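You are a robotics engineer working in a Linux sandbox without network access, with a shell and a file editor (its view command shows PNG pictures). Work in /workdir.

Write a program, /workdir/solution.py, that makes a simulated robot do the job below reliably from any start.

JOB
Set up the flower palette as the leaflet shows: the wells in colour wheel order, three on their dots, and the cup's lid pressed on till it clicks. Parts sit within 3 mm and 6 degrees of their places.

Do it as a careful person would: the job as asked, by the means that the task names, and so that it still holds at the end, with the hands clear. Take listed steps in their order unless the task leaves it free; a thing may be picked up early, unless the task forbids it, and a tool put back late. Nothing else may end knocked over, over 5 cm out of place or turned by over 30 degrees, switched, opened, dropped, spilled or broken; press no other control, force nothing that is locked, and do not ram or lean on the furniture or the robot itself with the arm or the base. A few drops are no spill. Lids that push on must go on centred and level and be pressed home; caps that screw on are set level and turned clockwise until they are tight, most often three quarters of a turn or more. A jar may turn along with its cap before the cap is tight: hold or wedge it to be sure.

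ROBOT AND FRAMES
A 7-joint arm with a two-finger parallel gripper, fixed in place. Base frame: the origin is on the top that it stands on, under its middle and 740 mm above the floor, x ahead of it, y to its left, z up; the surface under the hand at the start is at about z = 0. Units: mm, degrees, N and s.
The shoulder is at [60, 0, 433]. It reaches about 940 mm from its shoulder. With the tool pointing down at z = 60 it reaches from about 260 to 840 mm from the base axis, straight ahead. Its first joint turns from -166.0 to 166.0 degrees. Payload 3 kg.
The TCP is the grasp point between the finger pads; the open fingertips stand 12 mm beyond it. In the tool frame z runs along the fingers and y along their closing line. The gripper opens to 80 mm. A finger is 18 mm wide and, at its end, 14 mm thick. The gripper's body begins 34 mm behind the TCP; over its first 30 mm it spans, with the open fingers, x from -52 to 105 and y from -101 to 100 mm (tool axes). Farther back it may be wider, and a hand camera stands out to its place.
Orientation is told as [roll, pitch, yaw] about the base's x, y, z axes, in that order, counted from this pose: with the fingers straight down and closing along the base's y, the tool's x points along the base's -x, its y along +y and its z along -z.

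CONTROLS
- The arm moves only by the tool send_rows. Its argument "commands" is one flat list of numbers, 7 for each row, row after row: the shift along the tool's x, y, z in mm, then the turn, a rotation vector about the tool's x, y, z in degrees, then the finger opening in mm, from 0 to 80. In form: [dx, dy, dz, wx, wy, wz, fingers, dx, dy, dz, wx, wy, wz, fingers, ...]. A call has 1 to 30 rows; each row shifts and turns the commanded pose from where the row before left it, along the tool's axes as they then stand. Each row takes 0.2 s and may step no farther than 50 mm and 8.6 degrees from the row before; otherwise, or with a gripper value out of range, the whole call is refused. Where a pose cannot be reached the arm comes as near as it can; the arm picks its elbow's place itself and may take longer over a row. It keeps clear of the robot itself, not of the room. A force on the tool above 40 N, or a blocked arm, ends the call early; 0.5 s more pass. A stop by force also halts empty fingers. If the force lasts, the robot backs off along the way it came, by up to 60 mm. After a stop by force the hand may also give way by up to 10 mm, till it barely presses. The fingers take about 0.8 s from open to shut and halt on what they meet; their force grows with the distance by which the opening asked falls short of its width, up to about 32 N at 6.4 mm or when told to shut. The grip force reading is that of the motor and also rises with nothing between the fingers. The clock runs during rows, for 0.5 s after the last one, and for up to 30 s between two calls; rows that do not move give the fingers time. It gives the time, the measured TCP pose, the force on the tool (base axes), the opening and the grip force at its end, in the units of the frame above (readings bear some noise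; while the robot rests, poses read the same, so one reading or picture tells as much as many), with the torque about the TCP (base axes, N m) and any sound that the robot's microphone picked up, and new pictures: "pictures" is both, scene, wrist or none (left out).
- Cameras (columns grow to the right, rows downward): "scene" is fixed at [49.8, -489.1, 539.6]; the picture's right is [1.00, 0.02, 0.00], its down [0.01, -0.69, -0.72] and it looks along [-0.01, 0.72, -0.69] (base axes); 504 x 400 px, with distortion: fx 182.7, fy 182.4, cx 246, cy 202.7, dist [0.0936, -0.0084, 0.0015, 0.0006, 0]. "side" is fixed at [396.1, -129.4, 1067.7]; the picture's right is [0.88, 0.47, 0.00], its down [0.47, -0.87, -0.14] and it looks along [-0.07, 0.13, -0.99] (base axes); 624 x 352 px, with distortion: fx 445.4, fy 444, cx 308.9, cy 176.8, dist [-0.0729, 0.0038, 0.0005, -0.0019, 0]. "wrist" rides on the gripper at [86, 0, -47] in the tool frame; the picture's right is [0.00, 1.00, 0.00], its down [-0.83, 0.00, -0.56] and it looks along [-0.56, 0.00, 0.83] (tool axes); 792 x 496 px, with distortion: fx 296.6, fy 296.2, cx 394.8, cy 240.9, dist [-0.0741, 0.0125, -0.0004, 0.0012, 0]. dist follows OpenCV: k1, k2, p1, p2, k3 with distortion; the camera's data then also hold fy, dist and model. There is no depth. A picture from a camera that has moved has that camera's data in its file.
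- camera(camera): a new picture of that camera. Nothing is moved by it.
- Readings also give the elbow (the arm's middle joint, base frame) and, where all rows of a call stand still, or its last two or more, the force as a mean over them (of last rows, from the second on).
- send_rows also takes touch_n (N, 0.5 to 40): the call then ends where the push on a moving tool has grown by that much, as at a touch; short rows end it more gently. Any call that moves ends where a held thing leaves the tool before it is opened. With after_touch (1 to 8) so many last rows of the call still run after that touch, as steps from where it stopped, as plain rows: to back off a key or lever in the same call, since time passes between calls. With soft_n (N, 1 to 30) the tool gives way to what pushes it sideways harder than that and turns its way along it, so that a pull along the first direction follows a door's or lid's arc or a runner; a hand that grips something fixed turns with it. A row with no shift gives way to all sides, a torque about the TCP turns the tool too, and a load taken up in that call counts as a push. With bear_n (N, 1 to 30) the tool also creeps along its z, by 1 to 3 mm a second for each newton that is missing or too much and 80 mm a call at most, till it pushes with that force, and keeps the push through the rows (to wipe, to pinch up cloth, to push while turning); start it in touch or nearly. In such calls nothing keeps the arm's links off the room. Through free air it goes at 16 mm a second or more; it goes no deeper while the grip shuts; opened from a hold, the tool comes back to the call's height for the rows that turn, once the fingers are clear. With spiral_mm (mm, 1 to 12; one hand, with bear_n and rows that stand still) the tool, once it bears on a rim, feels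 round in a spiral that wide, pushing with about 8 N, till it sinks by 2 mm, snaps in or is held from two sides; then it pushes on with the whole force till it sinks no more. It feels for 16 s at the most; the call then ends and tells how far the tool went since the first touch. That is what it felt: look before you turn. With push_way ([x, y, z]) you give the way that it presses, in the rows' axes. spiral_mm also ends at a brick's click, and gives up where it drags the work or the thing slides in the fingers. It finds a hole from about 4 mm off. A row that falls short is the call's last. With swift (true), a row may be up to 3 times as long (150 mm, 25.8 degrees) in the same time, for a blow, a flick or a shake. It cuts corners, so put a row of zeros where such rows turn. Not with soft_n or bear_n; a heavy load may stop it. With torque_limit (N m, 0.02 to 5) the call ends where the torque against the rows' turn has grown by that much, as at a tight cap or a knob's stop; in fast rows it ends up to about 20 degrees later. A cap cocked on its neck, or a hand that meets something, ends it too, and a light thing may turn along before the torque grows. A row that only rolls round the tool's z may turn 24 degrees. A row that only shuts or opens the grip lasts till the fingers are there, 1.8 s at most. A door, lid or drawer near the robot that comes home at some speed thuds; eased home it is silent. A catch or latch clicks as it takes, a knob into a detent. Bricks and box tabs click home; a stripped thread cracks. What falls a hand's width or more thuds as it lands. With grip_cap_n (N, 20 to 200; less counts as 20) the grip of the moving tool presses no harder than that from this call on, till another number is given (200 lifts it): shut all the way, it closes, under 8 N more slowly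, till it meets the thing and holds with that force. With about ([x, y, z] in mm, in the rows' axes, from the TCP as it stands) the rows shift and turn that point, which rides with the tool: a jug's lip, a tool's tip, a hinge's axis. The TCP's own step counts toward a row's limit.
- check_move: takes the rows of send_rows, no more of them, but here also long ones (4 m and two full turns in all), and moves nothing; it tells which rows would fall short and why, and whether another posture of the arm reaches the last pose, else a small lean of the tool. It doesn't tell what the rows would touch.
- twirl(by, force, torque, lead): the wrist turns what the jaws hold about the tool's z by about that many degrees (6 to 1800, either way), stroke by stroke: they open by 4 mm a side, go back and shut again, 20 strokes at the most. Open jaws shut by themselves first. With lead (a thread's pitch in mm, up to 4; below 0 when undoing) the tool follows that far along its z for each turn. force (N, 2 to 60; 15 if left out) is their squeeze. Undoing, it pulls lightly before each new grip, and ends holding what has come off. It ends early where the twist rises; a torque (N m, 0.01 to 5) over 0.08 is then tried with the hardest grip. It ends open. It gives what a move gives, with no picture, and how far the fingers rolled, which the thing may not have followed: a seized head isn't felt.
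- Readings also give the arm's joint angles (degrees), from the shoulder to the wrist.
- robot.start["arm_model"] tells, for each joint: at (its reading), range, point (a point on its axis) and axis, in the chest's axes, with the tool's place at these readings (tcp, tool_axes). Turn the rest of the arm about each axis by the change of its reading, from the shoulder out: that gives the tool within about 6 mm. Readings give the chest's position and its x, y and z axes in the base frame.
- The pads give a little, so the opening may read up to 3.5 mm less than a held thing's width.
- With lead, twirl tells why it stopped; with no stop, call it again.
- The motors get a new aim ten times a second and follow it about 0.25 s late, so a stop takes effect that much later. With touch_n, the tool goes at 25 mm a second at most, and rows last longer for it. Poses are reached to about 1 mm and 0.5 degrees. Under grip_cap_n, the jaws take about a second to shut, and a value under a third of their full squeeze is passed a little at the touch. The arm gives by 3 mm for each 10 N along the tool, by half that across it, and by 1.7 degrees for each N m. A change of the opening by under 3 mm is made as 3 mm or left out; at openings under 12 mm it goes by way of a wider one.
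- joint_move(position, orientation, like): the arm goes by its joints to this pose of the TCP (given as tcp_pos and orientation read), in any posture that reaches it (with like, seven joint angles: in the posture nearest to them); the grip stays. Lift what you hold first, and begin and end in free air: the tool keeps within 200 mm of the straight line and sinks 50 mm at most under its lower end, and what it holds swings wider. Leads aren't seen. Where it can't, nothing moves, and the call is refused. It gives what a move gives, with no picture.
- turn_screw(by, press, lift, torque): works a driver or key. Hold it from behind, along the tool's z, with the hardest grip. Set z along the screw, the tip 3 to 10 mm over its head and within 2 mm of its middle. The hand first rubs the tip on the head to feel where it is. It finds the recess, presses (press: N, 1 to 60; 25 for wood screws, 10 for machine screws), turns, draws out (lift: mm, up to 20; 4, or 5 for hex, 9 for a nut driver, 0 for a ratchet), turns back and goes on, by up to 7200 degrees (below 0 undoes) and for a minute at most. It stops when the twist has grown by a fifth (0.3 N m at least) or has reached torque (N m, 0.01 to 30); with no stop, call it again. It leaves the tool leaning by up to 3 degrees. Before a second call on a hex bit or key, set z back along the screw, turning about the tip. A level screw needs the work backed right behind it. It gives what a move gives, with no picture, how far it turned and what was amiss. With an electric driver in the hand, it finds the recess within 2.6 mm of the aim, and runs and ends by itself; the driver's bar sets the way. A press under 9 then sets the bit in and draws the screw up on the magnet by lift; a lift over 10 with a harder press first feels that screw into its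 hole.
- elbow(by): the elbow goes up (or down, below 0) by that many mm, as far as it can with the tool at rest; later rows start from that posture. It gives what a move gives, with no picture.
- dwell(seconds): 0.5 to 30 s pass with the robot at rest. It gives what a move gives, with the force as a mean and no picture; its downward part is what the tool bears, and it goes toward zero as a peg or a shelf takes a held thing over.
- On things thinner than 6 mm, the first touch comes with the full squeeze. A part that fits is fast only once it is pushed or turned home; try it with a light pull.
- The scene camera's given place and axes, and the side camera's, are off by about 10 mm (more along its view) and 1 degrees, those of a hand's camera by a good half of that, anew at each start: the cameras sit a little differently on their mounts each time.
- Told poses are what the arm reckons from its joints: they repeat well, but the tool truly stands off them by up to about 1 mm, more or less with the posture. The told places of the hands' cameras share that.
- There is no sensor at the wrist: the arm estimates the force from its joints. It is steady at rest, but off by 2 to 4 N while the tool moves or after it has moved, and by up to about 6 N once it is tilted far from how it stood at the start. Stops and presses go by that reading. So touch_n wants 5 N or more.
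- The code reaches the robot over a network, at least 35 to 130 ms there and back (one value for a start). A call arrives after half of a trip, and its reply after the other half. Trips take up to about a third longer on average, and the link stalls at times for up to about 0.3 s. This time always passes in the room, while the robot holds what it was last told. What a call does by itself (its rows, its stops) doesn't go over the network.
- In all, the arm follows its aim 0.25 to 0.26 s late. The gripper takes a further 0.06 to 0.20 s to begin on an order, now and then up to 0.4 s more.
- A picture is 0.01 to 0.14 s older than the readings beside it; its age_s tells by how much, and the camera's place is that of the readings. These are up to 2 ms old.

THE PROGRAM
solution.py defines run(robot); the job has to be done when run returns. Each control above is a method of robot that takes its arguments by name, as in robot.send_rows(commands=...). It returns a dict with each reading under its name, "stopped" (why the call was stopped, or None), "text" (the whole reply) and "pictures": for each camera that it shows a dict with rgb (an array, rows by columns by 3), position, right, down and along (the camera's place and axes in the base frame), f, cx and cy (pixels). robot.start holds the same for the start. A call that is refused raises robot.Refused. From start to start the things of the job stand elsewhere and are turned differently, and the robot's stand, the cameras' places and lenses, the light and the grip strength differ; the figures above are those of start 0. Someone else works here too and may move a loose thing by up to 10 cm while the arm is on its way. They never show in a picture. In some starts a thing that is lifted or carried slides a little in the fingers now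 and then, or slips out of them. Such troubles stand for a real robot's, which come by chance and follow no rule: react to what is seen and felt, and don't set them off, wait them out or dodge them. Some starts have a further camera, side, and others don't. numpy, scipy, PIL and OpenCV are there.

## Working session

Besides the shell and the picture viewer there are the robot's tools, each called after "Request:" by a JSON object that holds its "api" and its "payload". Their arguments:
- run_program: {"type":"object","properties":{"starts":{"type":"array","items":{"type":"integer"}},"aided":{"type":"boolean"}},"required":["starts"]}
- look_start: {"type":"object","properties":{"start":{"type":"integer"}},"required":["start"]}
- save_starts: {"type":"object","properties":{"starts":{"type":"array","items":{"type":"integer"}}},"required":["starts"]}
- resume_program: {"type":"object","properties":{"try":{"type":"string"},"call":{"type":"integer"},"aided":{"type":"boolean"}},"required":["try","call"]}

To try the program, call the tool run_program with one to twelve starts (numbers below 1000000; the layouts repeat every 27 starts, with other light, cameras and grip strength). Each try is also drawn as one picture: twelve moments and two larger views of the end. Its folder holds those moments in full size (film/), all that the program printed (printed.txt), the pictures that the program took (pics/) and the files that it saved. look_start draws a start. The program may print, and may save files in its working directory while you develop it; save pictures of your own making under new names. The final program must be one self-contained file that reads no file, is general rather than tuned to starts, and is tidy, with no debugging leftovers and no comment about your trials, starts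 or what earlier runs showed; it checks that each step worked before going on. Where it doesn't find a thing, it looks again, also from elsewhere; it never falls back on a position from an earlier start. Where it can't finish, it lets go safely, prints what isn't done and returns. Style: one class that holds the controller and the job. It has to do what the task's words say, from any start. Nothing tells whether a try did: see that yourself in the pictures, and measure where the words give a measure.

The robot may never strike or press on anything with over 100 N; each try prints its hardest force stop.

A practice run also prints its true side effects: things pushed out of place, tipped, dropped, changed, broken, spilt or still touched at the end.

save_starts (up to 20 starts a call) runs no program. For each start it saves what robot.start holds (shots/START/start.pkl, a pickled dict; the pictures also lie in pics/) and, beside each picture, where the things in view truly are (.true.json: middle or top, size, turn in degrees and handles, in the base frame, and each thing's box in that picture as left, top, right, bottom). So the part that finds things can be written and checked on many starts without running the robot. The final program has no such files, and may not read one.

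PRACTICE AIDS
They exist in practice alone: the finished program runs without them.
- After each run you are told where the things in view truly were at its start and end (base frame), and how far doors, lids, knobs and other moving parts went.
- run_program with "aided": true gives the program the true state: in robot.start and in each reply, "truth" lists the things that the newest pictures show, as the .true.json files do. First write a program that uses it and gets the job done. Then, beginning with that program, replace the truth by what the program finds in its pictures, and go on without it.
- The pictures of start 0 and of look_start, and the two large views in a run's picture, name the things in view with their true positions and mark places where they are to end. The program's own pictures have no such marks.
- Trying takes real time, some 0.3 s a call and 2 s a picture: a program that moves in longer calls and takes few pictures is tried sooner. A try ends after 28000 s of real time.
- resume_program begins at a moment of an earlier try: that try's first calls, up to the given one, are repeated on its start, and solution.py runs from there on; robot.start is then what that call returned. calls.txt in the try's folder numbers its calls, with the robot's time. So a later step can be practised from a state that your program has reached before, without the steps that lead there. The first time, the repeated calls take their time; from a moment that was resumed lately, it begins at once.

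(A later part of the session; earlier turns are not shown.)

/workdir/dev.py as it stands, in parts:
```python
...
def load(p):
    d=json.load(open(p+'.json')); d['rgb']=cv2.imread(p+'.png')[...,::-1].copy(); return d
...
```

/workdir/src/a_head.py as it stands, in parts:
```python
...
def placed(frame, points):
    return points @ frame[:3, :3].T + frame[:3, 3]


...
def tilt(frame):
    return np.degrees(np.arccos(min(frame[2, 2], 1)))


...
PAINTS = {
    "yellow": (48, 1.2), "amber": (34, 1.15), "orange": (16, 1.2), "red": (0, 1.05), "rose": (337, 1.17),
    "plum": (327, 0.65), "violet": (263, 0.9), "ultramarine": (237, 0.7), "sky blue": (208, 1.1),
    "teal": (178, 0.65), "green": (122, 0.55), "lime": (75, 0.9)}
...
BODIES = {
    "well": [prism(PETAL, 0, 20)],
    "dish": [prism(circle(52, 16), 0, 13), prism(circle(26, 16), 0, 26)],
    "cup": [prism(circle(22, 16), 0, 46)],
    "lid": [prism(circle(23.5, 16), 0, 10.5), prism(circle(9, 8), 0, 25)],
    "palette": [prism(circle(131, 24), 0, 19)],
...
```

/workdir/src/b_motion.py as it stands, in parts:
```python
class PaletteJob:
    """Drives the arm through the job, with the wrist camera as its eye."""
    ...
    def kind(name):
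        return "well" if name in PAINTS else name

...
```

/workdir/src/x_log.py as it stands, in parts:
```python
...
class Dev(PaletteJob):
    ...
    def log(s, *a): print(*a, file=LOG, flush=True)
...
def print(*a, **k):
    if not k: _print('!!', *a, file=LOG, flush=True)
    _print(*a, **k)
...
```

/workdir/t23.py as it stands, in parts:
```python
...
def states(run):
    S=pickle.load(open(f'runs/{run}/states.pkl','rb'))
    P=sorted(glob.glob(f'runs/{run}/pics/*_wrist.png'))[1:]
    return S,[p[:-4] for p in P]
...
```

Request:
{"api": "run_program", "payload": {"starts": [0,1,2,3,8,10], "aided": true}}

```text
start 0: the program ran to its end; ended at 1814 s after 1076 calls; force stops 1, the hardest at 41 N; side effects: none; picture: runs/035_start0/film.png
truly, at the start (base frame, mm): palette base middle [354.0, -47.0, 10.0], turned -136.0 degrees; yellow well middle [581.0, 145.0, 14.0], turned -149.0 degrees; amber well middle [63.0, -219.0, 14.0], turned -133.0 degrees; orange well middle [470.0, 158.0, 14.0], turned -177.0 degrees; red well middle [586.0, 32.0, 14.0], turned -138.0 degrees; rose well middle [635.0, 196.0, 14.0], turned -126.0 degrees; plum well middle [694.0, 133.0, 14.0], turned -139.0 degrees; violet well middle [13.0, -273.0, 14.0], turned -123.0 degrees; ultramarine well middle [576.0, 258.0, 14.0], turned -140.0 degrees; sky blue well middle [527.0, 94.0, 14.0], turned -128.0 degrees; teal well middle [113.0, -164.0, 14.0], turned -137.0 degrees; green well middle [429.0, 286.0, 10.0], turned 73.0 degrees; lime well middle [640.0, 82.0, 14.0], turned -142.0 degrees; round mixing dish middle [194.0, -269.0, 17.0], turned 47.0 degrees; dipper cup middle [85.0, -329.0, 27.0], turned 47.0 degrees; dipper lid middle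 [146.0, -385.0, 17.0], turned 47.0 degrees
truly, at the end (base frame, mm): palette base middle [354.0, -47.0, 10.0], turned -136.0 degrees; yellow well middle [419.0, -115.0, 24.0], turned -136.0 degrees; amber well middle [377.0, -139.0, 24.0], turned -166.0 degrees; orange well middle [329.0, -138.0, 24.0], turned 164.0 degrees; red well middle [287.0, -114.0, 24.0], turned 134.0 degrees; rose well middle [534.0, 49.0, 14.0], turned 84.0 degrees; plum well middle [263.0, -22.0, 24.0], turned 74.0 degrees; violet well middle [289.0, 21.0, 24.0], turned 45.0 degrees; ultramarine well middle [331.0, 43.0, 24.0], turned 15.0 degrees; sky blue well middle [528.0, 96.0, 14.0], turned -128.0 degrees; teal well middle [421.0, 18.0, 24.0], turned -46.0 degrees; green well middle [420.0, 95.0, 10.0], turned -147.0 degrees; lime well middle [444.0, -73.0, 24.0], turned -106.0 degrees; round mixing dish middle [355.0, -48.0, 27.0], turned 92.0 degrees; dipper cup middle [355.0, -47.0, 41.0], turned -28.0 degrees; dipper lid middle [355.0, -47.0, 70.0], turned 151.0 degrees
A step didn't work: dropped yellow.
A step didn't work: the yellow well was not where it had been.
A step didn't work: dropped orange.
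The hand has no way to take the orange well to its place.
A step didn't work: dropped rose.
A step didn't work: the rose well was not where it had been.
A step didn't work: the rose well stands differently than it seemed.
A step didn't work: the fingers missed the rose well.
A step didn't work: the rose well was not where it had been.
A step didn't work: the plum well was not where it had been.
The hand has no way to take the plum well to its place.
A step didn't work: dropped violet.
A step didn't work: the violet well was not where it had been.
The hand has no way to take the sky blue well to its place.
The hand has no way to take the teal well to its place.
A step didn't work: dropped green.
The hand has no way to take the green well to its place.
A step didn't work: the orange well has slid in the fingers.
The hand has no way to take the rose well to its place.
A step didn't work: the fingers met something above the sky blue well.
A step didn't work: the fingers met something above the sky blue well.
A step didn't work: the fingers met something above the sky blue well.
A step didn't work: the fingers met something above the sky blue well.
A step didn't work: the fingers met something above the sky blue well.
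A step didn't work: the fingers met something above the sky blue well.
A step didn't work: the fingers met something above the sky blue well.
A step didn't work: dropped cup.
A step didn't work: the cup was not where it had been.
The hand has no way to take the rose well to its place.
A step didn't work: the fingers met something above the sky blue well.
A step didn't work: the fingers met something above the sky blue well.
A step didn't work: the fingers met something above the sky blue well.
A step didn't work: the fingers met something above the sky blue well.
A step didn't work: the fingers met something above the sky blue well.
A step didn't work: the fingers met something above the sky blue well.
A step didn't work: the fingers met something above the sky blue well.
Not in place: rose well, sky blue well, green well.
t 1814.2 calls 1076

start 1: the program ran to its end; ended at 1694 s after 971 calls; force stops 0; side effects: none; picture: runs/035_start1/film.png
truly, at the start (base frame, mm): palette base middle [280.0, 320.0, 10.0], turned -90.0 degrees; yellow well middle [304.0, 612.0, 14.0], turned -102.0 degrees; amber well middle [215.0, 14.0, 14.0], turned -91.0 degrees; orange well middle [104.0, 630.0, 10.0], turned -133.0 degrees; red well middle [390.0, 537.0, 14.0], turned -91.0 degrees; rose well middle [304.0, 686.0, 14.0], turned -79.0 degrees; plum well middle [390.0, 685.0, 14.0], turned -92.0 degrees; violet well middle [214.0, -60.0, 14.0], turned -81.0 degrees; ultramarine well middle [218.0, 686.0, 14.0], turned -93.0 degrees; sky blue well middle [304.0, 538.0, 14.0], turned -81.0 degrees; teal well middle [216.0, 88.0, 14.0], turned -95.0 degrees; green well middle [124.0, 562.0, 10.0], turned -93.0 degrees; lime well middle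 [390.0, 611.0, 14.0], turned -95.0 degrees; round mixing dish middle [347.0, 65.0, 17.0], turned 89.0 degrees; dipper cup middle [305.0, -53.0, 27.0], turned 89.0 degrees; dipper lid middle [388.0, -54.0, 17.0], turned 89.0 degrees
truly, at the end (base frame, mm): palette base middle [280.0, 320.0, 10.0], turned -90.0 degrees; yellow well middle [374.0, 320.0, 24.0], turned -90.0 degrees; amber well middle [361.0, 273.0, 24.0], turned -120.0 degrees; orange well middle [191.0, 423.0, 21.0], turned -139.0 degrees; red well middle [280.0, 226.0, 24.0], turned -180.0 degrees; rose well middle [340.0, 537.0, 14.0], turned 100.0 degrees; plum well middle [199.0, 273.0, 24.0], turned 119.0 degrees; violet well middle [186.0, 319.0, 24.0], turned 90.0 degrees; ultramarine well middle [218.0, 686.0, 14.0], turned -93.0 degrees; sky blue well middle [300.0, 552.0, 14.0], turned -58.0 degrees; teal well middle [280.0, 414.0, 24.0], turned 0.0 degrees; green well middle [129.0, 550.0, 10.0], turned -167.0 degrees; lime well middle [362.0, 368.0, 24.0], turned -60.0 degrees; round mixing dish middle [280.0, 320.0, 27.0], turned 119.0 degrees; dipper cup middle [281.0, 321.0, 41.0], turned 119.0 degrees; dipper lid middle [281.0, 321.0, 70.0], turned 149.0 degrees
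A step didn't work: the yellow well stands differently than it seemed.
A step didn't work: dropped yellow.
A step didn't work: the yellow well stands differently than it seemed.
A step didn't work: the fingers met something above the yellow well.
A step didn't work: the yellow well slipped out of the fingers.
A step didn't work: the yellow well was not where it had been.
A step didn't work: dropped orange.
The hand has no way to take the orange well to its place.
A step didn't work: dropped rose.
A step didn't work: the rose well was not where it had been.
The hand has no way to take the rose well to its place.
A step didn't work: dropped violet.
A step didn't work: the violet well was not where it had been.
The hand has no way to take the ultramarine well to its place.
A step didn't work: the fingers met something above the sky blue well.
The hand has no way to take the sky blue well to its place.
A step didn't work: dropped green.
A step didn't work: the green well was not where it had been.
The hand has no way to take the orange well to its place.
The hand has no way to take the rose well to its place.
A step didn't work: the violet well was not where it had been.
A step didn't work: the violet well was not where it had been.
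A step didn't work: the violet well slipped out of the fingers.
A step didn't work: the violet well was not where it had been.
The hand has no way to take the ultramarine well to its place.
The hand has no way to take the sky blue well to its place.
A step didn't work: dropped cup.
The hand has no way to take the orange well to its place.
The hand has no way to take the rose well to its place.
The hand has no way to take the ultramarine well to its place.
The hand has no way to take the sky blue well to its place.
Not in place: orange well, rose well, ultramarine well, sky blue well, green well.
t 1693.7 calls 971

start 2: the program ran to its end; ended at 1612 s after 975 calls; force stops 0; side effects: none; picture: runs/035_start2/film.png
truly, at the start (base frame, mm): palette base middle [302.0, -131.0, 10.0], turned -135.0 degrees; yellow well middle [499.0, 74.0, 14.0], turned -147.0 degrees; amber well middle [10.0, -235.0, 14.0], turned -139.0 degrees; orange well middle [338.0, 169.0, 10.0], turned 130.0 degrees; red well middle [507.0, -39.0, 14.0], turned -136.0 degrees; rose well middle [551.0, 126.0, 14.0], turned -124.0 degrees; plum well middle [612.0, 66.0, 14.0], turned -137.0 degrees; violet well middle [-46.0, -284.0, 14.0], turned -129.0 degrees; ultramarine well middle [490.0, 187.0, 14.0], turned -138.0 degrees; sky blue well middle [446.0, 22.0, 14.0], turned -126.0 degrees; teal well middle [67.0, -187.0, 14.0], turned -143.0 degrees; green well middle [410.0, 230.0, 10.0], turned 81.0 degrees; lime well middle [559.0, 13.0, 14.0], turned -140.0 degrees; round mixing dish middle [135.0, -301.0, 17.0], turned 41.0 degrees; dipper cup middle [19.0, -347.0, 27.0], turned 41.0 degrees; dipper lid middle [73.0, -411.0, 17.0], turned 41.0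 degrees
truly, at the end (base frame, mm): palette base middle [302.0, -131.0, 10.0], turned -135.0 degrees; yellow well middle [368.0, -197.0, 24.0], turned -135.0 degrees; amber well middle [327.0, -222.0, 24.0], turned -165.0 degrees; orange well middle [277.0, -222.0, 24.0], turned 165.0 degrees; red well middle [235.0, -198.0, 24.0], turned 136.0 degrees; rose well middle [211.0, -155.0, 24.0], turned 105.0 degrees; plum well middle [210.0, -106.0, 24.0], turned 75.0 degrees; violet well middle [235.0, -64.0, 24.0], turned 45.0 degrees; ultramarine well middle [277.0, -40.0, 24.0], turned 15.0 degrees; sky blue well middle [77.0, -185.0, 20.0], turned 108.0 degrees; teal well middle [368.0, -64.0, 24.0], turned -45.0 degrees; green well middle [392.0, -106.0, 24.0], turned -74.0 degrees; lime well middle [392.0, -155.0, 24.0], turned -105.0 degrees; round mixing dish middle [303.0, -131.0, 27.0], turned 85.0 degrees; dipper cup middle [303.0, -131.0, 41.0], turned -55.0 degrees; dipper lid middle [303.0, -131.0, 70.0], turned 145.0 degrees
A step didn't work: dropped yellow.
A step didn't work: the yellow well was not where it had been.
A step didn't work: dropped orange.
The hand has no way to take the orange well to its place.
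A step didn't work: dropped rose.
A step didn't work: the rose well was not where it had been.
A step didn't work: dropped violet.
A step didn't work: the violet well was not where it had been.
The hand has no way to take the ultramarine well to its place.
The hand has no way to take the sky blue well to its place.
A step didn't work: dropped green.
A step didn't work: the green well stands differently than it seemed.
A step didn't work: the orange well has slid in the fingers.
A step didn't work: dropped sky blue.
A step didn't work: the sky blue well was not where it had been.
A step didn't work: the sky blue well was not where it had been.
The hand has no way to take the sky blue well to its place.
A step didn't work: dropped cup.
A step didn't work: the cup was not where it had been.
The hand has no way to take the sky blue well to its place.
Not in place: sky blue well.
t 1612.1 calls 975

start 3: the program ran to its end; ended at 1716 s after 981 calls; force stops 0; side effects: none; picture: runs/035_start3/film.png
truly, at the start (base frame, mm): palette base middle [354.0, -42.0, 10.0], turned -135.0 degrees; yellow well middle [569.0, 145.0, 14.0], turned -147.0 degrees; amber well middle [95.0, -208.0, 14.0], turned -138.0 degrees; orange well middle [443.0, 290.0, 10.0], turned 172.0 degrees; red well middle [578.0, 32.0, 14.0], turned -136.0 degrees; rose well middle [622.0, 197.0, 14.0], turned -124.0 degrees; plum well middle [682.0, 136.0, 14.0], turned -137.0 degrees; violet well middle [40.0, -258.0, 14.0], turned -128.0 degrees; ultramarine well middle [561.0, 258.0, 14.0], turned -138.0 degrees; sky blue well middle [517.0, 93.0, 14.0], turned -126.0 degrees; teal well middle [150.0, -158.0, 14.0], turned -142.0 degrees; green well middle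 [444.0, 164.0, 14.0], turned 43.0 degrees; lime well middle [630.0, 84.0, 14.0], turned -140.0 degrees; round mixing dish middle [222.0, -270.0, 17.0], turned 42.0 degrees; dipper cup middle [108.0, -320.0, 27.0], turned 42.0 degrees; dipper lid middle [164.0, -381.0, 17.0], turned 42.0 degrees
truly, at the end (base frame, mm): palette base middle [354.0, -42.0, 10.0], turned -135.0 degrees; yellow well middle [424.0, 83.0, 17.0], turned 24.0 degrees; amber well middle [690.0, 129.0, 14.0], turned -179.0 degrees; orange well middle [329.0, -133.0, 24.0], turned 165.0 degrees; red well middle [287.0, -109.0, 24.0], turned 136.0 degrees; rose well middle [263.0, -67.0, 24.0], turned 105.0 degrees; plum well middle [263.0, -19.0, 24.0], turned 76.0 degrees; violet well middle [287.0, 23.0, 24.0], turned 45.0 degrees; ultramarine well middle [329.0, 48.0, 24.0], turned 15.0 degrees; sky blue well middle [389.0, 105.0, 16.0], turned -97.0 degrees; teal well middle [420.0, 24.0, 24.0], turned -45.0 degrees; green well middle [481.0, 154.0, 14.0], turned -160.0 degrees; lime well middle [444.0, -66.0, 24.0], turned -105.0 degrees; round mixing dish middle [354.0, -42.0, 27.0], turned 87.0 degrees; dipper cup middle [345.0, -87.0, 51.0], turned 72.0 degrees; dipper lid middle [164.0, -381.0, 17.0], turned 42.0 degrees
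A step didn't work: dropped yellow.
A step didn't work: the yellow well was not where it had been.
A step didn't work: dropped orange.
The hand has no way to take the orange well to its place.
A step didn't work: dropped rose.
A step didn't work: the rose well was not where it had been.
A step didn't work: the rose well was not where it had been.
A step didn't work: dropped violet.
A step didn't work: the violet well stands differently than it seemed.
The hand has no way to take the ultramarine well to its place.
The hand has no way to take the sky blue well to its place.
A step didn't work: dropped green.
A step didn't work: the green well was not where it had been.
A step didn't work: the yellow well was not where it had been.
A step didn't work: dropped sky blue.
The hand has no way to take the sky blue well to its place.
A step didn't work: dropped cup.
A step didn't work: the cup was not where it had been.
A step didn't work: the cup stands differently than it seemed.
A step didn't work: the cup stands differently than it seemed.
The hand has no way to take the cup to its place.
The hand has no way to take the amber well to its place.
A step didn't work: the fingers met something above the sky blue well.
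The hand has no way to take the sky blue well to its place.
The hand has no way to take the cup to its place.
Not in place: yellow well, amber well, sky blue well, green well, cup, lid.
t 1716.3 calls 981

start 8: the program ran to its end; ended at 1669 s after 1200 calls; force stops 0; side effects: none; picture: runs/035_start8/film.png
truly, at the start (base frame, mm): palette base middle [295.0, 25.0, 10.0], turned -93.0 degrees; yellow well middle [300.0, 312.0, 14.0], turned -104.0 degrees; amber well middle [191.0, -286.0, 14.0], turned -104.0 degrees; orange well middle [214.0, 254.0, 14.0], turned 175.0 degrees; red well middle [383.0, 235.0, 14.0], turned -93.0 degrees; rose well middle [302.0, 386.0, 14.0], turned -81.0 degrees; plum well middle [388.0, 383.0, 14.0], turned -94.0 degrees; violet well middle [173.0, -357.0, 14.0], turned -94.0 degrees; ultramarine well middle [216.0, 389.0, 14.0], turned -95.0 degrees; sky blue well middle [297.0, 238.0, 14.0], turned -83.0 degrees; teal well middle [210.0, -214.0, 14.0], turned -108.0 degrees; green well middle [94.0, 238.0, 10.0], turned 27.0 degrees; lime well middle [386.0, 309.0, 14.0], turned -97.0 degrees; round mixing dish middle [331.0, -268.0, 17.0], turned 76.0 degrees; dipper cup middle [263.0, -372.0, 27.0], turned 76.0 degrees; dipper lid middle [344.0, -393.0, 17.0], turned 76.0 degrees
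truly, at the end (base frame, mm): palette base middle [306.0, 25.0, 10.0], turned -94.0 degrees; yellow well middle [399.0, 19.0, 24.0], turned -94.0 degrees; amber well middle [383.0, -28.0, 24.0], turned -124.0 degrees; orange well middle [348.0, -60.0, 24.0], turned -154.0 degrees; red well middle [300.0, -69.0, 24.0], turned 177.0 degrees; rose well middle [356.0, 157.0, 17.0], turned 42.0 degrees; plum well middle [254.0, -53.0, 24.0], turned 146.0 degrees; violet well middle [212.0, 31.0, 24.0], turned 86.0 degrees; ultramarine well middle [228.0, 77.0, 24.0], turned 56.0 degrees; sky blue well middle [310.0, 123.0, 30.0], turned -178.0 degrees; teal well middle [298.0, 257.0, 14.0], turned -14.0 degrees; green well middle [359.0, 103.0, 24.0], turned -34.0 degrees; lime well middle [390.0, 66.0, 24.0], turned -64.0 degrees; round mixing dish middle [307.0, 25.0, 27.0], turned 102.0 degrees; dipper cup middle [307.0, 24.0, 41.0], turned 20.0 degrees; dipper lid middle [307.0, 24.0, 70.0], turned 10.0 degrees
e well to its place.
A step didn't work: dropped rose.
A step didn't work: the rose well was not where it had been.
A step didn't work: the rose well stands differently than it seemed.
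A step didn't work: the plum well was not where it had been.
A step didn't work: the plum well stands differently than it seemed.
The hand has no way to take the plum well to its place.
A step didn't work: dropped violet.
A step didn't work: the violet well was not where it had been.
A step didn't work: dropped sky blue.
The hand has no way to take the sky blue well to its place.
A step didn't work: something is in the way below the hand.
A step didn't work: something is in the way below the hand.
A step didn't work: something is in the way below the hand.
A step didn't work: something is in the way below the hand.
A step didn't work: something is in the way below the hand.
A step didn't work: something is in the way below the hand.
A step didn't work: something is in the way below the hand.
A step didn't work: dropped green.
A step didn't work: the green well was not where it had been.
A step didn't work: the rose well was not where it had been.
The hand has no way to take the rose well to its place.
The hand has no way to take the plum well to its place.
The hand has no way to take the sky blue well to its place.
A step didn't work: something is in the way below the hand.
A step didn't work: something is in the way below the hand.
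A step didn't work: something is in the way below the hand.
A step didn't work: something is in the way below the hand.
A step didn't work: something is in the way below the hand.
A step didn't work: something is in the way below the hand.
A step didn't work: something is in the way below the hand.
A step didn't work: dropped cup.
A step didn't work: the cup was not where it had been.
The hand has no way to take the rose well to its place.
The hand has no way to take the plum well to its place.
The hand has no way to take the sky blue well to its place.
A step didn't work: something is in the way below the hand.
A step didn't work: something is in the way below the hand.
A step didn't work: something is in the way below the hand.
A step didn't work: something is in the way below the hand.
A step didn't work: something is in the way below the hand.
A step didn't work: something is in the way below the hand.
A step didn't work: something is in the way below the hand.
Not in place: rose well, plum well, sky blue well, teal well.
t 1669.4 calls 1200

start 10: the program ran to its end; ended at 1539 s after 928 calls; force stops 0; side effects: none; picture: runs/035_start10/film.png
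truly, at the start (base frame, mm): palette base middle [291.0, 159.0, 10.0], turned -91.0 degrees; yellow well middle [296.0, 457.0, 14.0], turned -105.0 degrees; amber well middle [191.0, -123.0, 14.0], turned -91.0 degrees; orange well middle [95.0, 434.0, 10.0], turned 146.0 degrees; red well middle [378.0, 378.0, 14.0], turned -94.0 degrees; rose well middle [301.0, 530.0, 14.0], turned -82.0 degrees; plum well middle [386.0, 525.0, 14.0], turned -95.0 degrees; violet well middle [190.0, -197.0, 14.0], turned -81.0 degrees; ultramarine well middle [215.0, 535.0, 14.0], turned -96.0 degrees; sky blue well middle [292.0, 383.0, 14.0], turned -84.0 degrees; teal well middle [193.0, -49.0, 14.0], turned -95.0 degrees; green well middle [211.0, 442.0, 14.0], turned -168.0 degrees; lime well middle [382.0, 452.0, 14.0], turned -98.0 degrees; round mixing dish middle [324.0, -74.0, 17.0], turned 89.0 degrees; dipper cup middle [281.0, -191.0, 27.0], turned 89.0 degrees; dipper lid middle [364.0, -193.0, 17.0], turned 89.0 degrees
truly, at the end (base frame, mm): palette base middle [305.0, 158.0, 10.0], turned -91.0 degrees; yellow well middle [398.0, 156.0, 24.0], turned -91.0 degrees; amber well middle [384.0, 110.0, 24.0], turned -121.0 degrees; orange well middle [208.0, 288.0, 10.0], turned -81.0 degrees; red well middle [302.0, 65.0, 24.0], turned 178.0 degrees; rose well middle [256.0, 77.0, 24.0], turned 149.0 degrees; plum well middle [222.0, 113.0, 24.0], turned 118.0 degrees; violet well middle [210.0, 160.0, 24.0], turned 89.0 degrees; ultramarine well middle [224.0, 207.0, 24.0], turned 59.0 degrees; sky blue well middle [259.0, 241.0, 24.0], turned 29.0 degrees; teal well middle [307.0, 251.0, 24.0], turned -1.0 degrees; green well middle [353.0, 238.0,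 24.0], turned -31.0 degrees; lime well middle [387.0, 203.0, 24.0], turned -61.0 degrees; round mixing dish middle [305.0, 158.0, 27.0], turned 118.0 degrees; dipper cup middle [300.0, 155.0, 54.0], turned 109.0 degrees; dipper lid middle [364.0, -193.0, 17.0], turned 89.0 degrees
A step didn't work: dropped yellow.
A step didn't work: the yellow well was not where it had been.
A step didn't work: dropped orange.
The hand has no way to take the orange well to its place.
A step didn't work: the rose well stands differently than it seemed.
A step didn't work: dropped rose.
A step didn't work: the rose well was not where it had been.
A step didn't work: the plum well slipped out of the fingers.
A step didn't work: the plum well was not where it had been.
A step didn't work: dropped violet.
A step didn't work: the violet well was not where it had been.
A step didn't work: dropped sky blue.
The hand has no way to take the sky blue well to its place.
A step didn't work: something is in the way below the hand.
A step didn't work: something is in the way below the hand.
A step didn't work: dropped green.
A step didn't work: the green well was not where it had been.
A step didn't work: dropped cup.
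A step didn't work: the cup was not where it had been.
A step didn't work: the cup was not where it had been.
The hand has no way to take the cup to its place.
The hand has no way to take the cup to its place.
Not in place: orange well, cup, lid.
t 1538.8 calls 928
```

```bash
cd /workdir; python3 - <<'E'
import re,ast,glob
for r in sorted(glob.glob('runs/035_*')):
    print(r)
    for l in open(r+'/log.txt'):
        if l.startswith('DROPPED'):
            t=ast.literal_eval(l[l.index('{'):]); print('  ',t['name'][:8],[int(x) for x in t['centre']],'tilt',t['tilt'],t['foot_top_z'],end=';')
    print()
E
```

```text
runs/035_start0
   yellow w [445, 65, 16] tilt 90 [0.0, 32.0];   orange w [384, 32, 28] tilt 9 [13.0, 43.0];   rose wel [534, 49, 14] tilt 180 [4.0, 24.0];   violet w [55, -243, 14] tilt 0 [4.0, 24.0];   green we [420, 95, 10] tilt 180 [0.0, 20.0];   dipper c [45, -294, 26] tilt 90 [1.0, 52.0];
runs/035_start1
   yellow w [274, 472, 16] tilt 90 [-10.0, 42.0];   orange w [191, 423, 21] tilt 26 [-1.0, 43.0];   rose wel [339, 536, 14] tilt 180 [4.0, 24.0];   violet w [267, 101, 20] tilt 90 [4.0, 36.0];   green we [129, 550, 10] tilt 180 [0.0, 20.0];   dipper c [264, 102, 27] tilt 0 [4.0, 50.0];
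runs/035_start10
   yellow w [289, 299, 17] tilt 33 [-3.0, 37.0];   orange w [208, 288, 10] tilt 180 [0.0, 20.0];   rose wel [378, 384, 14] tilt 0 [4.0, 24.0];   violet w [262, -64, 14] tilt 0 [4.0, 24.0];   sky blue [274, 235, 29] tilt 10 [14.0, 44.0];   green we [192, 377, 14] tilt 0 [4.0, 24.0];   dipper c [352, 74, 41] tilt 12 [12.0, 69.0];
runs/035_start2
   yellow w [367, -8, 18] tilt 48 [-8.0, 44.0];   orange w [311, -42, 29] tilt 11 [13.0, 45.0];   rose wel [448, -21, 20] tilt 90 [-6.0, 46.0];   violet w [-46, -272, 20] tilt 90 [4.0, 36.0];   green we [365, 3, 10] tilt 0 [0.0, 20.0];   sky blue [455, 53, 20] tilt 90 [-6.0, 46.0];   dipper c [93, -301, 26] tilt 90 [-3.0, 55.0];
runs/035_start3
   yellow w [422, 82, 17] tilt 147 [-6.0, 40.0];   orange w [374, 62, 29] tilt 0 [19.0, 39.0];   rose wel [519, 51, 20] tilt 90 [4.0, 36.0];   violet w [191, -193, 14] tilt 0 [4.0, 24.0];   green we [484, 153, 14] tilt 180 [4.0, 24.0];   sky blue [389, 105, 16] tilt 90 [-10.0, 42.0];   dipper c [345, -87, 51] tilt 19 [22.0, 81.0];
runs/035_start8
   yellow w [274, 176, 17] tilt 36 [-4.0, 38.0];   orange w [264, 95, 28] tilt 9 [13.0, 43.0];   rose wel [356, 157, 17] tilt 143 [-6.0, 41.0];   violet w [55, -309, 16] tilt 90 [0.0, 32.0];   sky blue [307, 112, 38] tilt 92 [5.0, 70.0];   green we [304, -251, 14] tilt 0 [4.0, 24.0];   dipper c [210, -259, 26] tilt 90 [1.0, 51.0];
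```

```bash
cd /workdir && cat > t47.py <<'E'
# every change of a believed pose that ends far from the truth
exec(open('t23.py').read().split("if __name__")[0])
def six(T): return np.round(np.r_[T[:3,3],Rotation.from_matrix(T[:3,:3]).as_euler('ZYX',degrees=True)]).astype(int)
NAMES = {'dish': 'round mixing dish', 'cup': 'dipper cup', 'lid': 'dipper lid', 'palette': 'palette base', **{n: n + ' well' for n in PAINTS}}
for run in sys.argv[1:]:
    S=pickle.load(open(f'runs/{run}/states.pkl','rb')); print(run); bad={}
    for i,(a,b) in enumerate(zip(S,S[1:])):
        for n,f in b['parts'].items():
            if n=='palette' or (b['held'] and b['held']['name']==n) or (a['held'] and a['held']['name']==n) or NAMES[n] not in b['truth']: continue
            if n in a['parts'] and np.allclose(a['parts'][n],f,atol=4): continue
            t=b['truth'][NAMES[n]]; c=placed(f,np.array([0,0,BODIES[PaletteJob.kind(n)][-1][:,2].max()/2])); e=np.linalg.norm(c-t['centre'])
            if e>8 or abs(tilt(f)-t['tilt'])>15:
                near=min(b['truth'].values(),key=lambda u:np.linalg.norm(c-u['centre']))
                print('  ',i,a['n'],a['caller'],n,six(f),'tilt %d'%tilt(f),'err %d'%e,'true tilt',t['tilt'],'nearest:',near['name'],int(np.linalg.norm(c-near['centre'])),near['tilt'])
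E
python3 t47.py 035_start0 035_start1 035_start2 035_start3 035_start8 035_start10
```

```text
035_start0
   15 45 sight yellow [480  59   4 -88   0   0] tilt 0 err 35 true tilt 90 nearest: yellow well 35 90
   34 100 sight yellow [ 194 -269    4 -150    0    0] tilt 0 err 8 true tilt 0 nearest: yellow well 8 0
   49 170 sight orange [ 386   19    4 -105    0    0] tilt 0 err 19 true tilt 9 nearest: orange well 19 9
   58 209 sight rose [526  76   4 -34   0   0] tilt 0 err 27 true tilt 180 nearest: sky blue well 20 0
   88 298 look_at rose [693 142  12 117 -23  -7] tilt 24 err 183 true tilt 180 nearest: plum well 8 0
   91 314 sight rose [ 194 -269    0  120    0    0] tilt 0 err 465 true tilt 180 nearest: plum well 7 0
   93 334 sight rose [ 194 -275    4  113    0    0] tilt 0 err 469 true tilt 180 nearest: plum well 0 0
   98 401 bring rose [ 272  -71   20 -161    0    0] tilt 0 err 288 true tilt 180 nearest: plum well 4 2
   106 428 look_at rose [257 -63  11 -10 -33  50] tilt 57 err 306 true tilt 180 nearest: plum well 11 14
   114 453 look_at plum [201 -95   3  15  18  23] tilt 28 err 56 true tilt 14 nearest: plum well 56 14
   116 463 sight violet [  28 -229    4  -26    0    0] tilt 0 err 30 true tilt 0 nearest: violet well 30 0
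   134 537 sight green [403  72   4 125   0   0] tilt 0 err 28 true tilt 180 nearest: green well 28 180
   222 857 sight cup [  94 -283    4   66    0    0] tilt 0 err 50 true tilt 90 nearest: dipper cup 50 90
035_start1
   5 12 look_at plum [393 692   3  -6   0   0] tilt 0 err 8 true tilt 0 nearest: plum well 8 0
   24 69 sight yellow [289 475   4 -41   0   0] tilt 0 err 15 true tilt 90 nearest: yellow well 15 90
   41 126 sight yellow [277 481   4  75   0   0] tilt 0 err 16 true tilt 90 nearest: yellow well 16 90
   55 169 sight yellow [348  65   6 -30   0   0] tilt 0 err 9 true tilt 0 nearest: yellow well 9 0
   64 213 sight orange [204 416   4 -61   0   0] tilt 0 err 16 true tilt 26 nearest: orange well 16 26
   73 250 sight rose [315 500   4  13   0   0] tilt 0 err 42 true tilt 180 nearest: rose well 42 180
   101 326 look_at rose [401 687  18 -17 -22  22] tilt 31 err 159 true tilt 180 nearest: plum well 14 0
   109 364 sight violet [246  99   4 -28   0   0] tilt 0 err 21 true tilt 90 nearest: violet well 21 90
   167 513 look_at rose [ 202  274   18 -154   27    7] tilt 27 err 299 true tilt 180 nearest: plum well 2 0
   175 542 sight green [127 531   4 -28   0   0] tilt 0 err 19 true tilt 180 nearest: green well 19 180
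   178 557 look_at orange [190 408   6 -51 -28 -19] tilt 33 err 11 true tilt 26 nearest: orange well 11 26
   235 705 look_at violet [269  82  19 -12   0 -97] tilt 97 err 9 true tilt 90 nearest: violet well 9 90
   237 711 sight violet [391 686   6 132   0   0] tilt 0 err 13 true tilt 90 nearest: violet well 13 90
   251 754 look_at violet [393 692  19 124   9 -99] tilt 99 err 10 true tilt 90 nearest: violet well 10 90
   263 780 look_at violet [394 693  16 126   0 -98] tilt 98 err 12 true tilt 90 nearest: violet well 12 90
   265 786 sight violet [360 623   4 -55   0   0] tilt 0 err 51 true tilt 0 nearest: violet well 51 0
035_start2
   13 41 sight yellow [412 -16   4 -87   0   0] tilt 0 err 45 true tilt 48 nearest: yellow well 45 48
   34 140 sight orange [ 307  -40    4 -158    0    0] tilt 0 err 15 true tilt 11 nearest: orange well 15 11
   43 175 sight rose [452   2   4 -33   0   0] tilt 0 err 24 true tilt 90 nearest: rose well 24 90
   90 354 sight violet [ -39 -245    4  -32    0    0] tilt 0 err 28 true tilt 90 nearest: violet well 28 90
   121 466 look_at violet [ -37 -256   15  -35    0   95] tilt 94 err 10 true tilt 90 nearest: violet well 10 90
   123 472 sight violet [612  66   5 -92   0   0] tilt 0 err 10 true tilt 90 nearest: violet well 10 90
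   177 726 sight sky blue [406  19   4 -38   0   0] tilt 0 err 60 true tilt 90 nearest: sky blue well 60 90
   190 766 sight sky blue [  67 -189    5  -98    0    0] tilt 0 err 11 true tilt 90 nearest: sky blue well 11 90
   216 866 look_at sky blue [-577 -814   11  137  -22   70] tilt 71 err 897 true tilt 90 nearest: dipper cup 747 0
   218 872 sight cup [ 105 -256    4   57    0    0] tilt 0 err 46 true tilt 90 nearest: dipper cup 46 90
   229 902 look_at cup [ 102 -276   20  -13    0   92] tilt 91 err 8 true tilt 90 nearest: dipper cup 8 90
035_start3
   15 45 sight yellow [472  63   4 -86   0   0] tilt 0 err 53 true tilt 147 nearest: yellow well 53 147
   61 187 sight orange [ 374   63    4 -116    0    0] tilt 0 err 15 true tilt 0 nearest: orange well 15 0
   70 232 sight rose [517  79   4 -32   0   0] tilt 0 err 28 true tilt 90 nearest: sky blue well 13 0
   77 254 look_at rose [684 138  10 -46 -26  38] tilt 45 err 179 true tilt 90 nearest: plum well 6 0
   99 352 sight violet [ 196 -181    4  -76    0    0] tilt 0 err 13 true tilt 0 nearest: violet well 13 0
   118 441 sight green [419 121   4 109   0   0] tilt 0 err 72 true tilt 180 nearest: yellow well 39 147
   170 595 look_at yellow [ 370 -120   20  134  -22   49] tilt 52 err 204 true tilt 147 nearest: amber well 16 0
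   171 599 sight yellow [ 367 -127   21  134  -21   52] tilt 54 err 210 true tilt 147 nearest: amber well 11 0
   172 601 sight yellow [683 137   6 133   0   0] tilt 0 err 266 true tilt 147 nearest: amber well 10 0
   223 769 sight sky blue [417  42   4 -67   0   0] tilt 0 err 69 true tilt 90 nearest: teal well 20 0
   239 824 sight cup [ 340 -114    4   77    0    0] tilt 0 err 36 true tilt 19 nearest: orange well 22 0
   243 842 look_at cup [346 -80  23   0   0   0] tilt 0 err 8 true tilt 19 nearest: dipper cup 8 19
   252 862 sight cup [343 -91  22  77   0  98] tilt 97 err 38 true tilt 19 nearest: dipper cup 38 19
   253 867 sight cup [ 347 -104   21 -111    0   85] tilt 85 err 35 true tilt 19 nearest: dipper cup 35 19
   255 871 look_at amber [ 373 -132   10  -76    0    1] tilt 0 err 410 true tilt 0 nearest: orange well 44 0
   275 925 look_at cup [355 -84  23 -56   0  82] tilt 81 err 28 true tilt 19 nearest: dipper cup 28 19
   285 945 look_at sky blue [376 -63  17 -68   4  44] tilt 43 err 172 true tilt 90 nearest: round mixing dish 28 0
035_start8
   21 67 sight yellow [301 178   4 -43   0   0] tilt 0 err 27 true tilt 36 nearest: yellow well 27 36
   43 166 sight orange [ 264   95    4 -113    0    0] tilt 0 err 14 true tilt 9 nearest: orange well 14 9
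   52 204 sight rose [301 206   4  10   0   0] tilt 0 err 73 true tilt 143 nearest: sky blue well 53 0
   63 236 look_at rose [400 384  21 169  19 -28] tilt 33 err 226 true tilt 143 nearest: plum well 17 0
   64 240 sight rose [387 375   9  -1 -19 -40] tilt 44 err 226 true tilt 143 nearest: plum well 3 0
   66 246 sight rose [ 334 -268    0   15    0    0] tilt 0 err 425 true tilt 143 nearest: plum well 4 0
   78 301 look_at plum [ 255  -40   20 -121    0    0] tilt 0 err 14 true tilt 0 nearest: plum well 14 0
   80 307 sight plum [ 248  -54   23 -121   -1  -21] tilt 20 err 9 true tilt 0 nearest: plum well 9 0
   82 316 sight violet [ 147 -311    4    2    0    0] tilt 0 err 92 true tilt 90 nearest: violet well 92 90
   108 423 sight sky blue [292 102   4  -8   0   0] tilt 0 err 30 true tilt 92 nearest: sky blue well 30 92
   149 633 sight green [ 301 -227    4   -7    0    0] tilt 0 err 24 true tilt 0 nearest: green well 24 0
   178 736 look_at rose [ 281  -61   22 -122   31   71] tilt 73 err 230 true tilt 144 nearest: plum well 18 0
   183 746 look_at sky blue [  157 -1074     6     1    28   -17] tilt 32 err 1201 true tilt 90 nearest: dipper lid 697 0
   220 932 sight cup [ 250 -210    4   87    0    0] tilt 0 err 63 true tilt 90 nearest: dipper cup 63 90
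   223 945 look_at rose [263 -42   8  72 -26 -49] tilt 54 err 223 true tilt 144 nearest: plum well 14 0
   226 953 sight cup [215 390   4  -5   0   0] tilt 0 err 9 true tilt 0 nearest: dipper cup 9 0
035_start10
   6 14 look_at cup [ 281 -198    0    0    0    0] tilt 0 err 8 true tilt 0 nearest: dipper cup 8 0
   18 59 sight yellow [299 315   4 -44   0   0] tilt 0 err 18 true tilt 33 nearest: yellow well 18 33
   44 167 sight orange [ 226  241    4 -142    0    0] tilt 0 err 50 true tilt 180 nearest: orange well 50 180
   54 217 sight rose [317 341   4   9   0   0] tilt 0 err 74 true tilt 0 nearest: sky blue well 51 0
   108 444 sight violet [272 -42   4  38   0   0] tilt 0 err 24 true tilt 0 nearest: violet well 24 0
   125 517 sight sky blue [290 234   4 -31   0   0] tilt 0 err 21 true tilt 10 nearest: sky blue well 21 10
   145 607 sight green [ 214  400    4 -103    0    0] tilt 0 err 31 true tilt 0 nearest: green well 31 0
   186 766 sight cup [361  71   4 107   0   0] tilt 0 err 16 true tilt 12 nearest: dipper cup 16 12
   212 878 look_at cup [342 128  21 -22   0  92] tilt 91 err 67 true tilt 24 nearest: amber well 50 0
```

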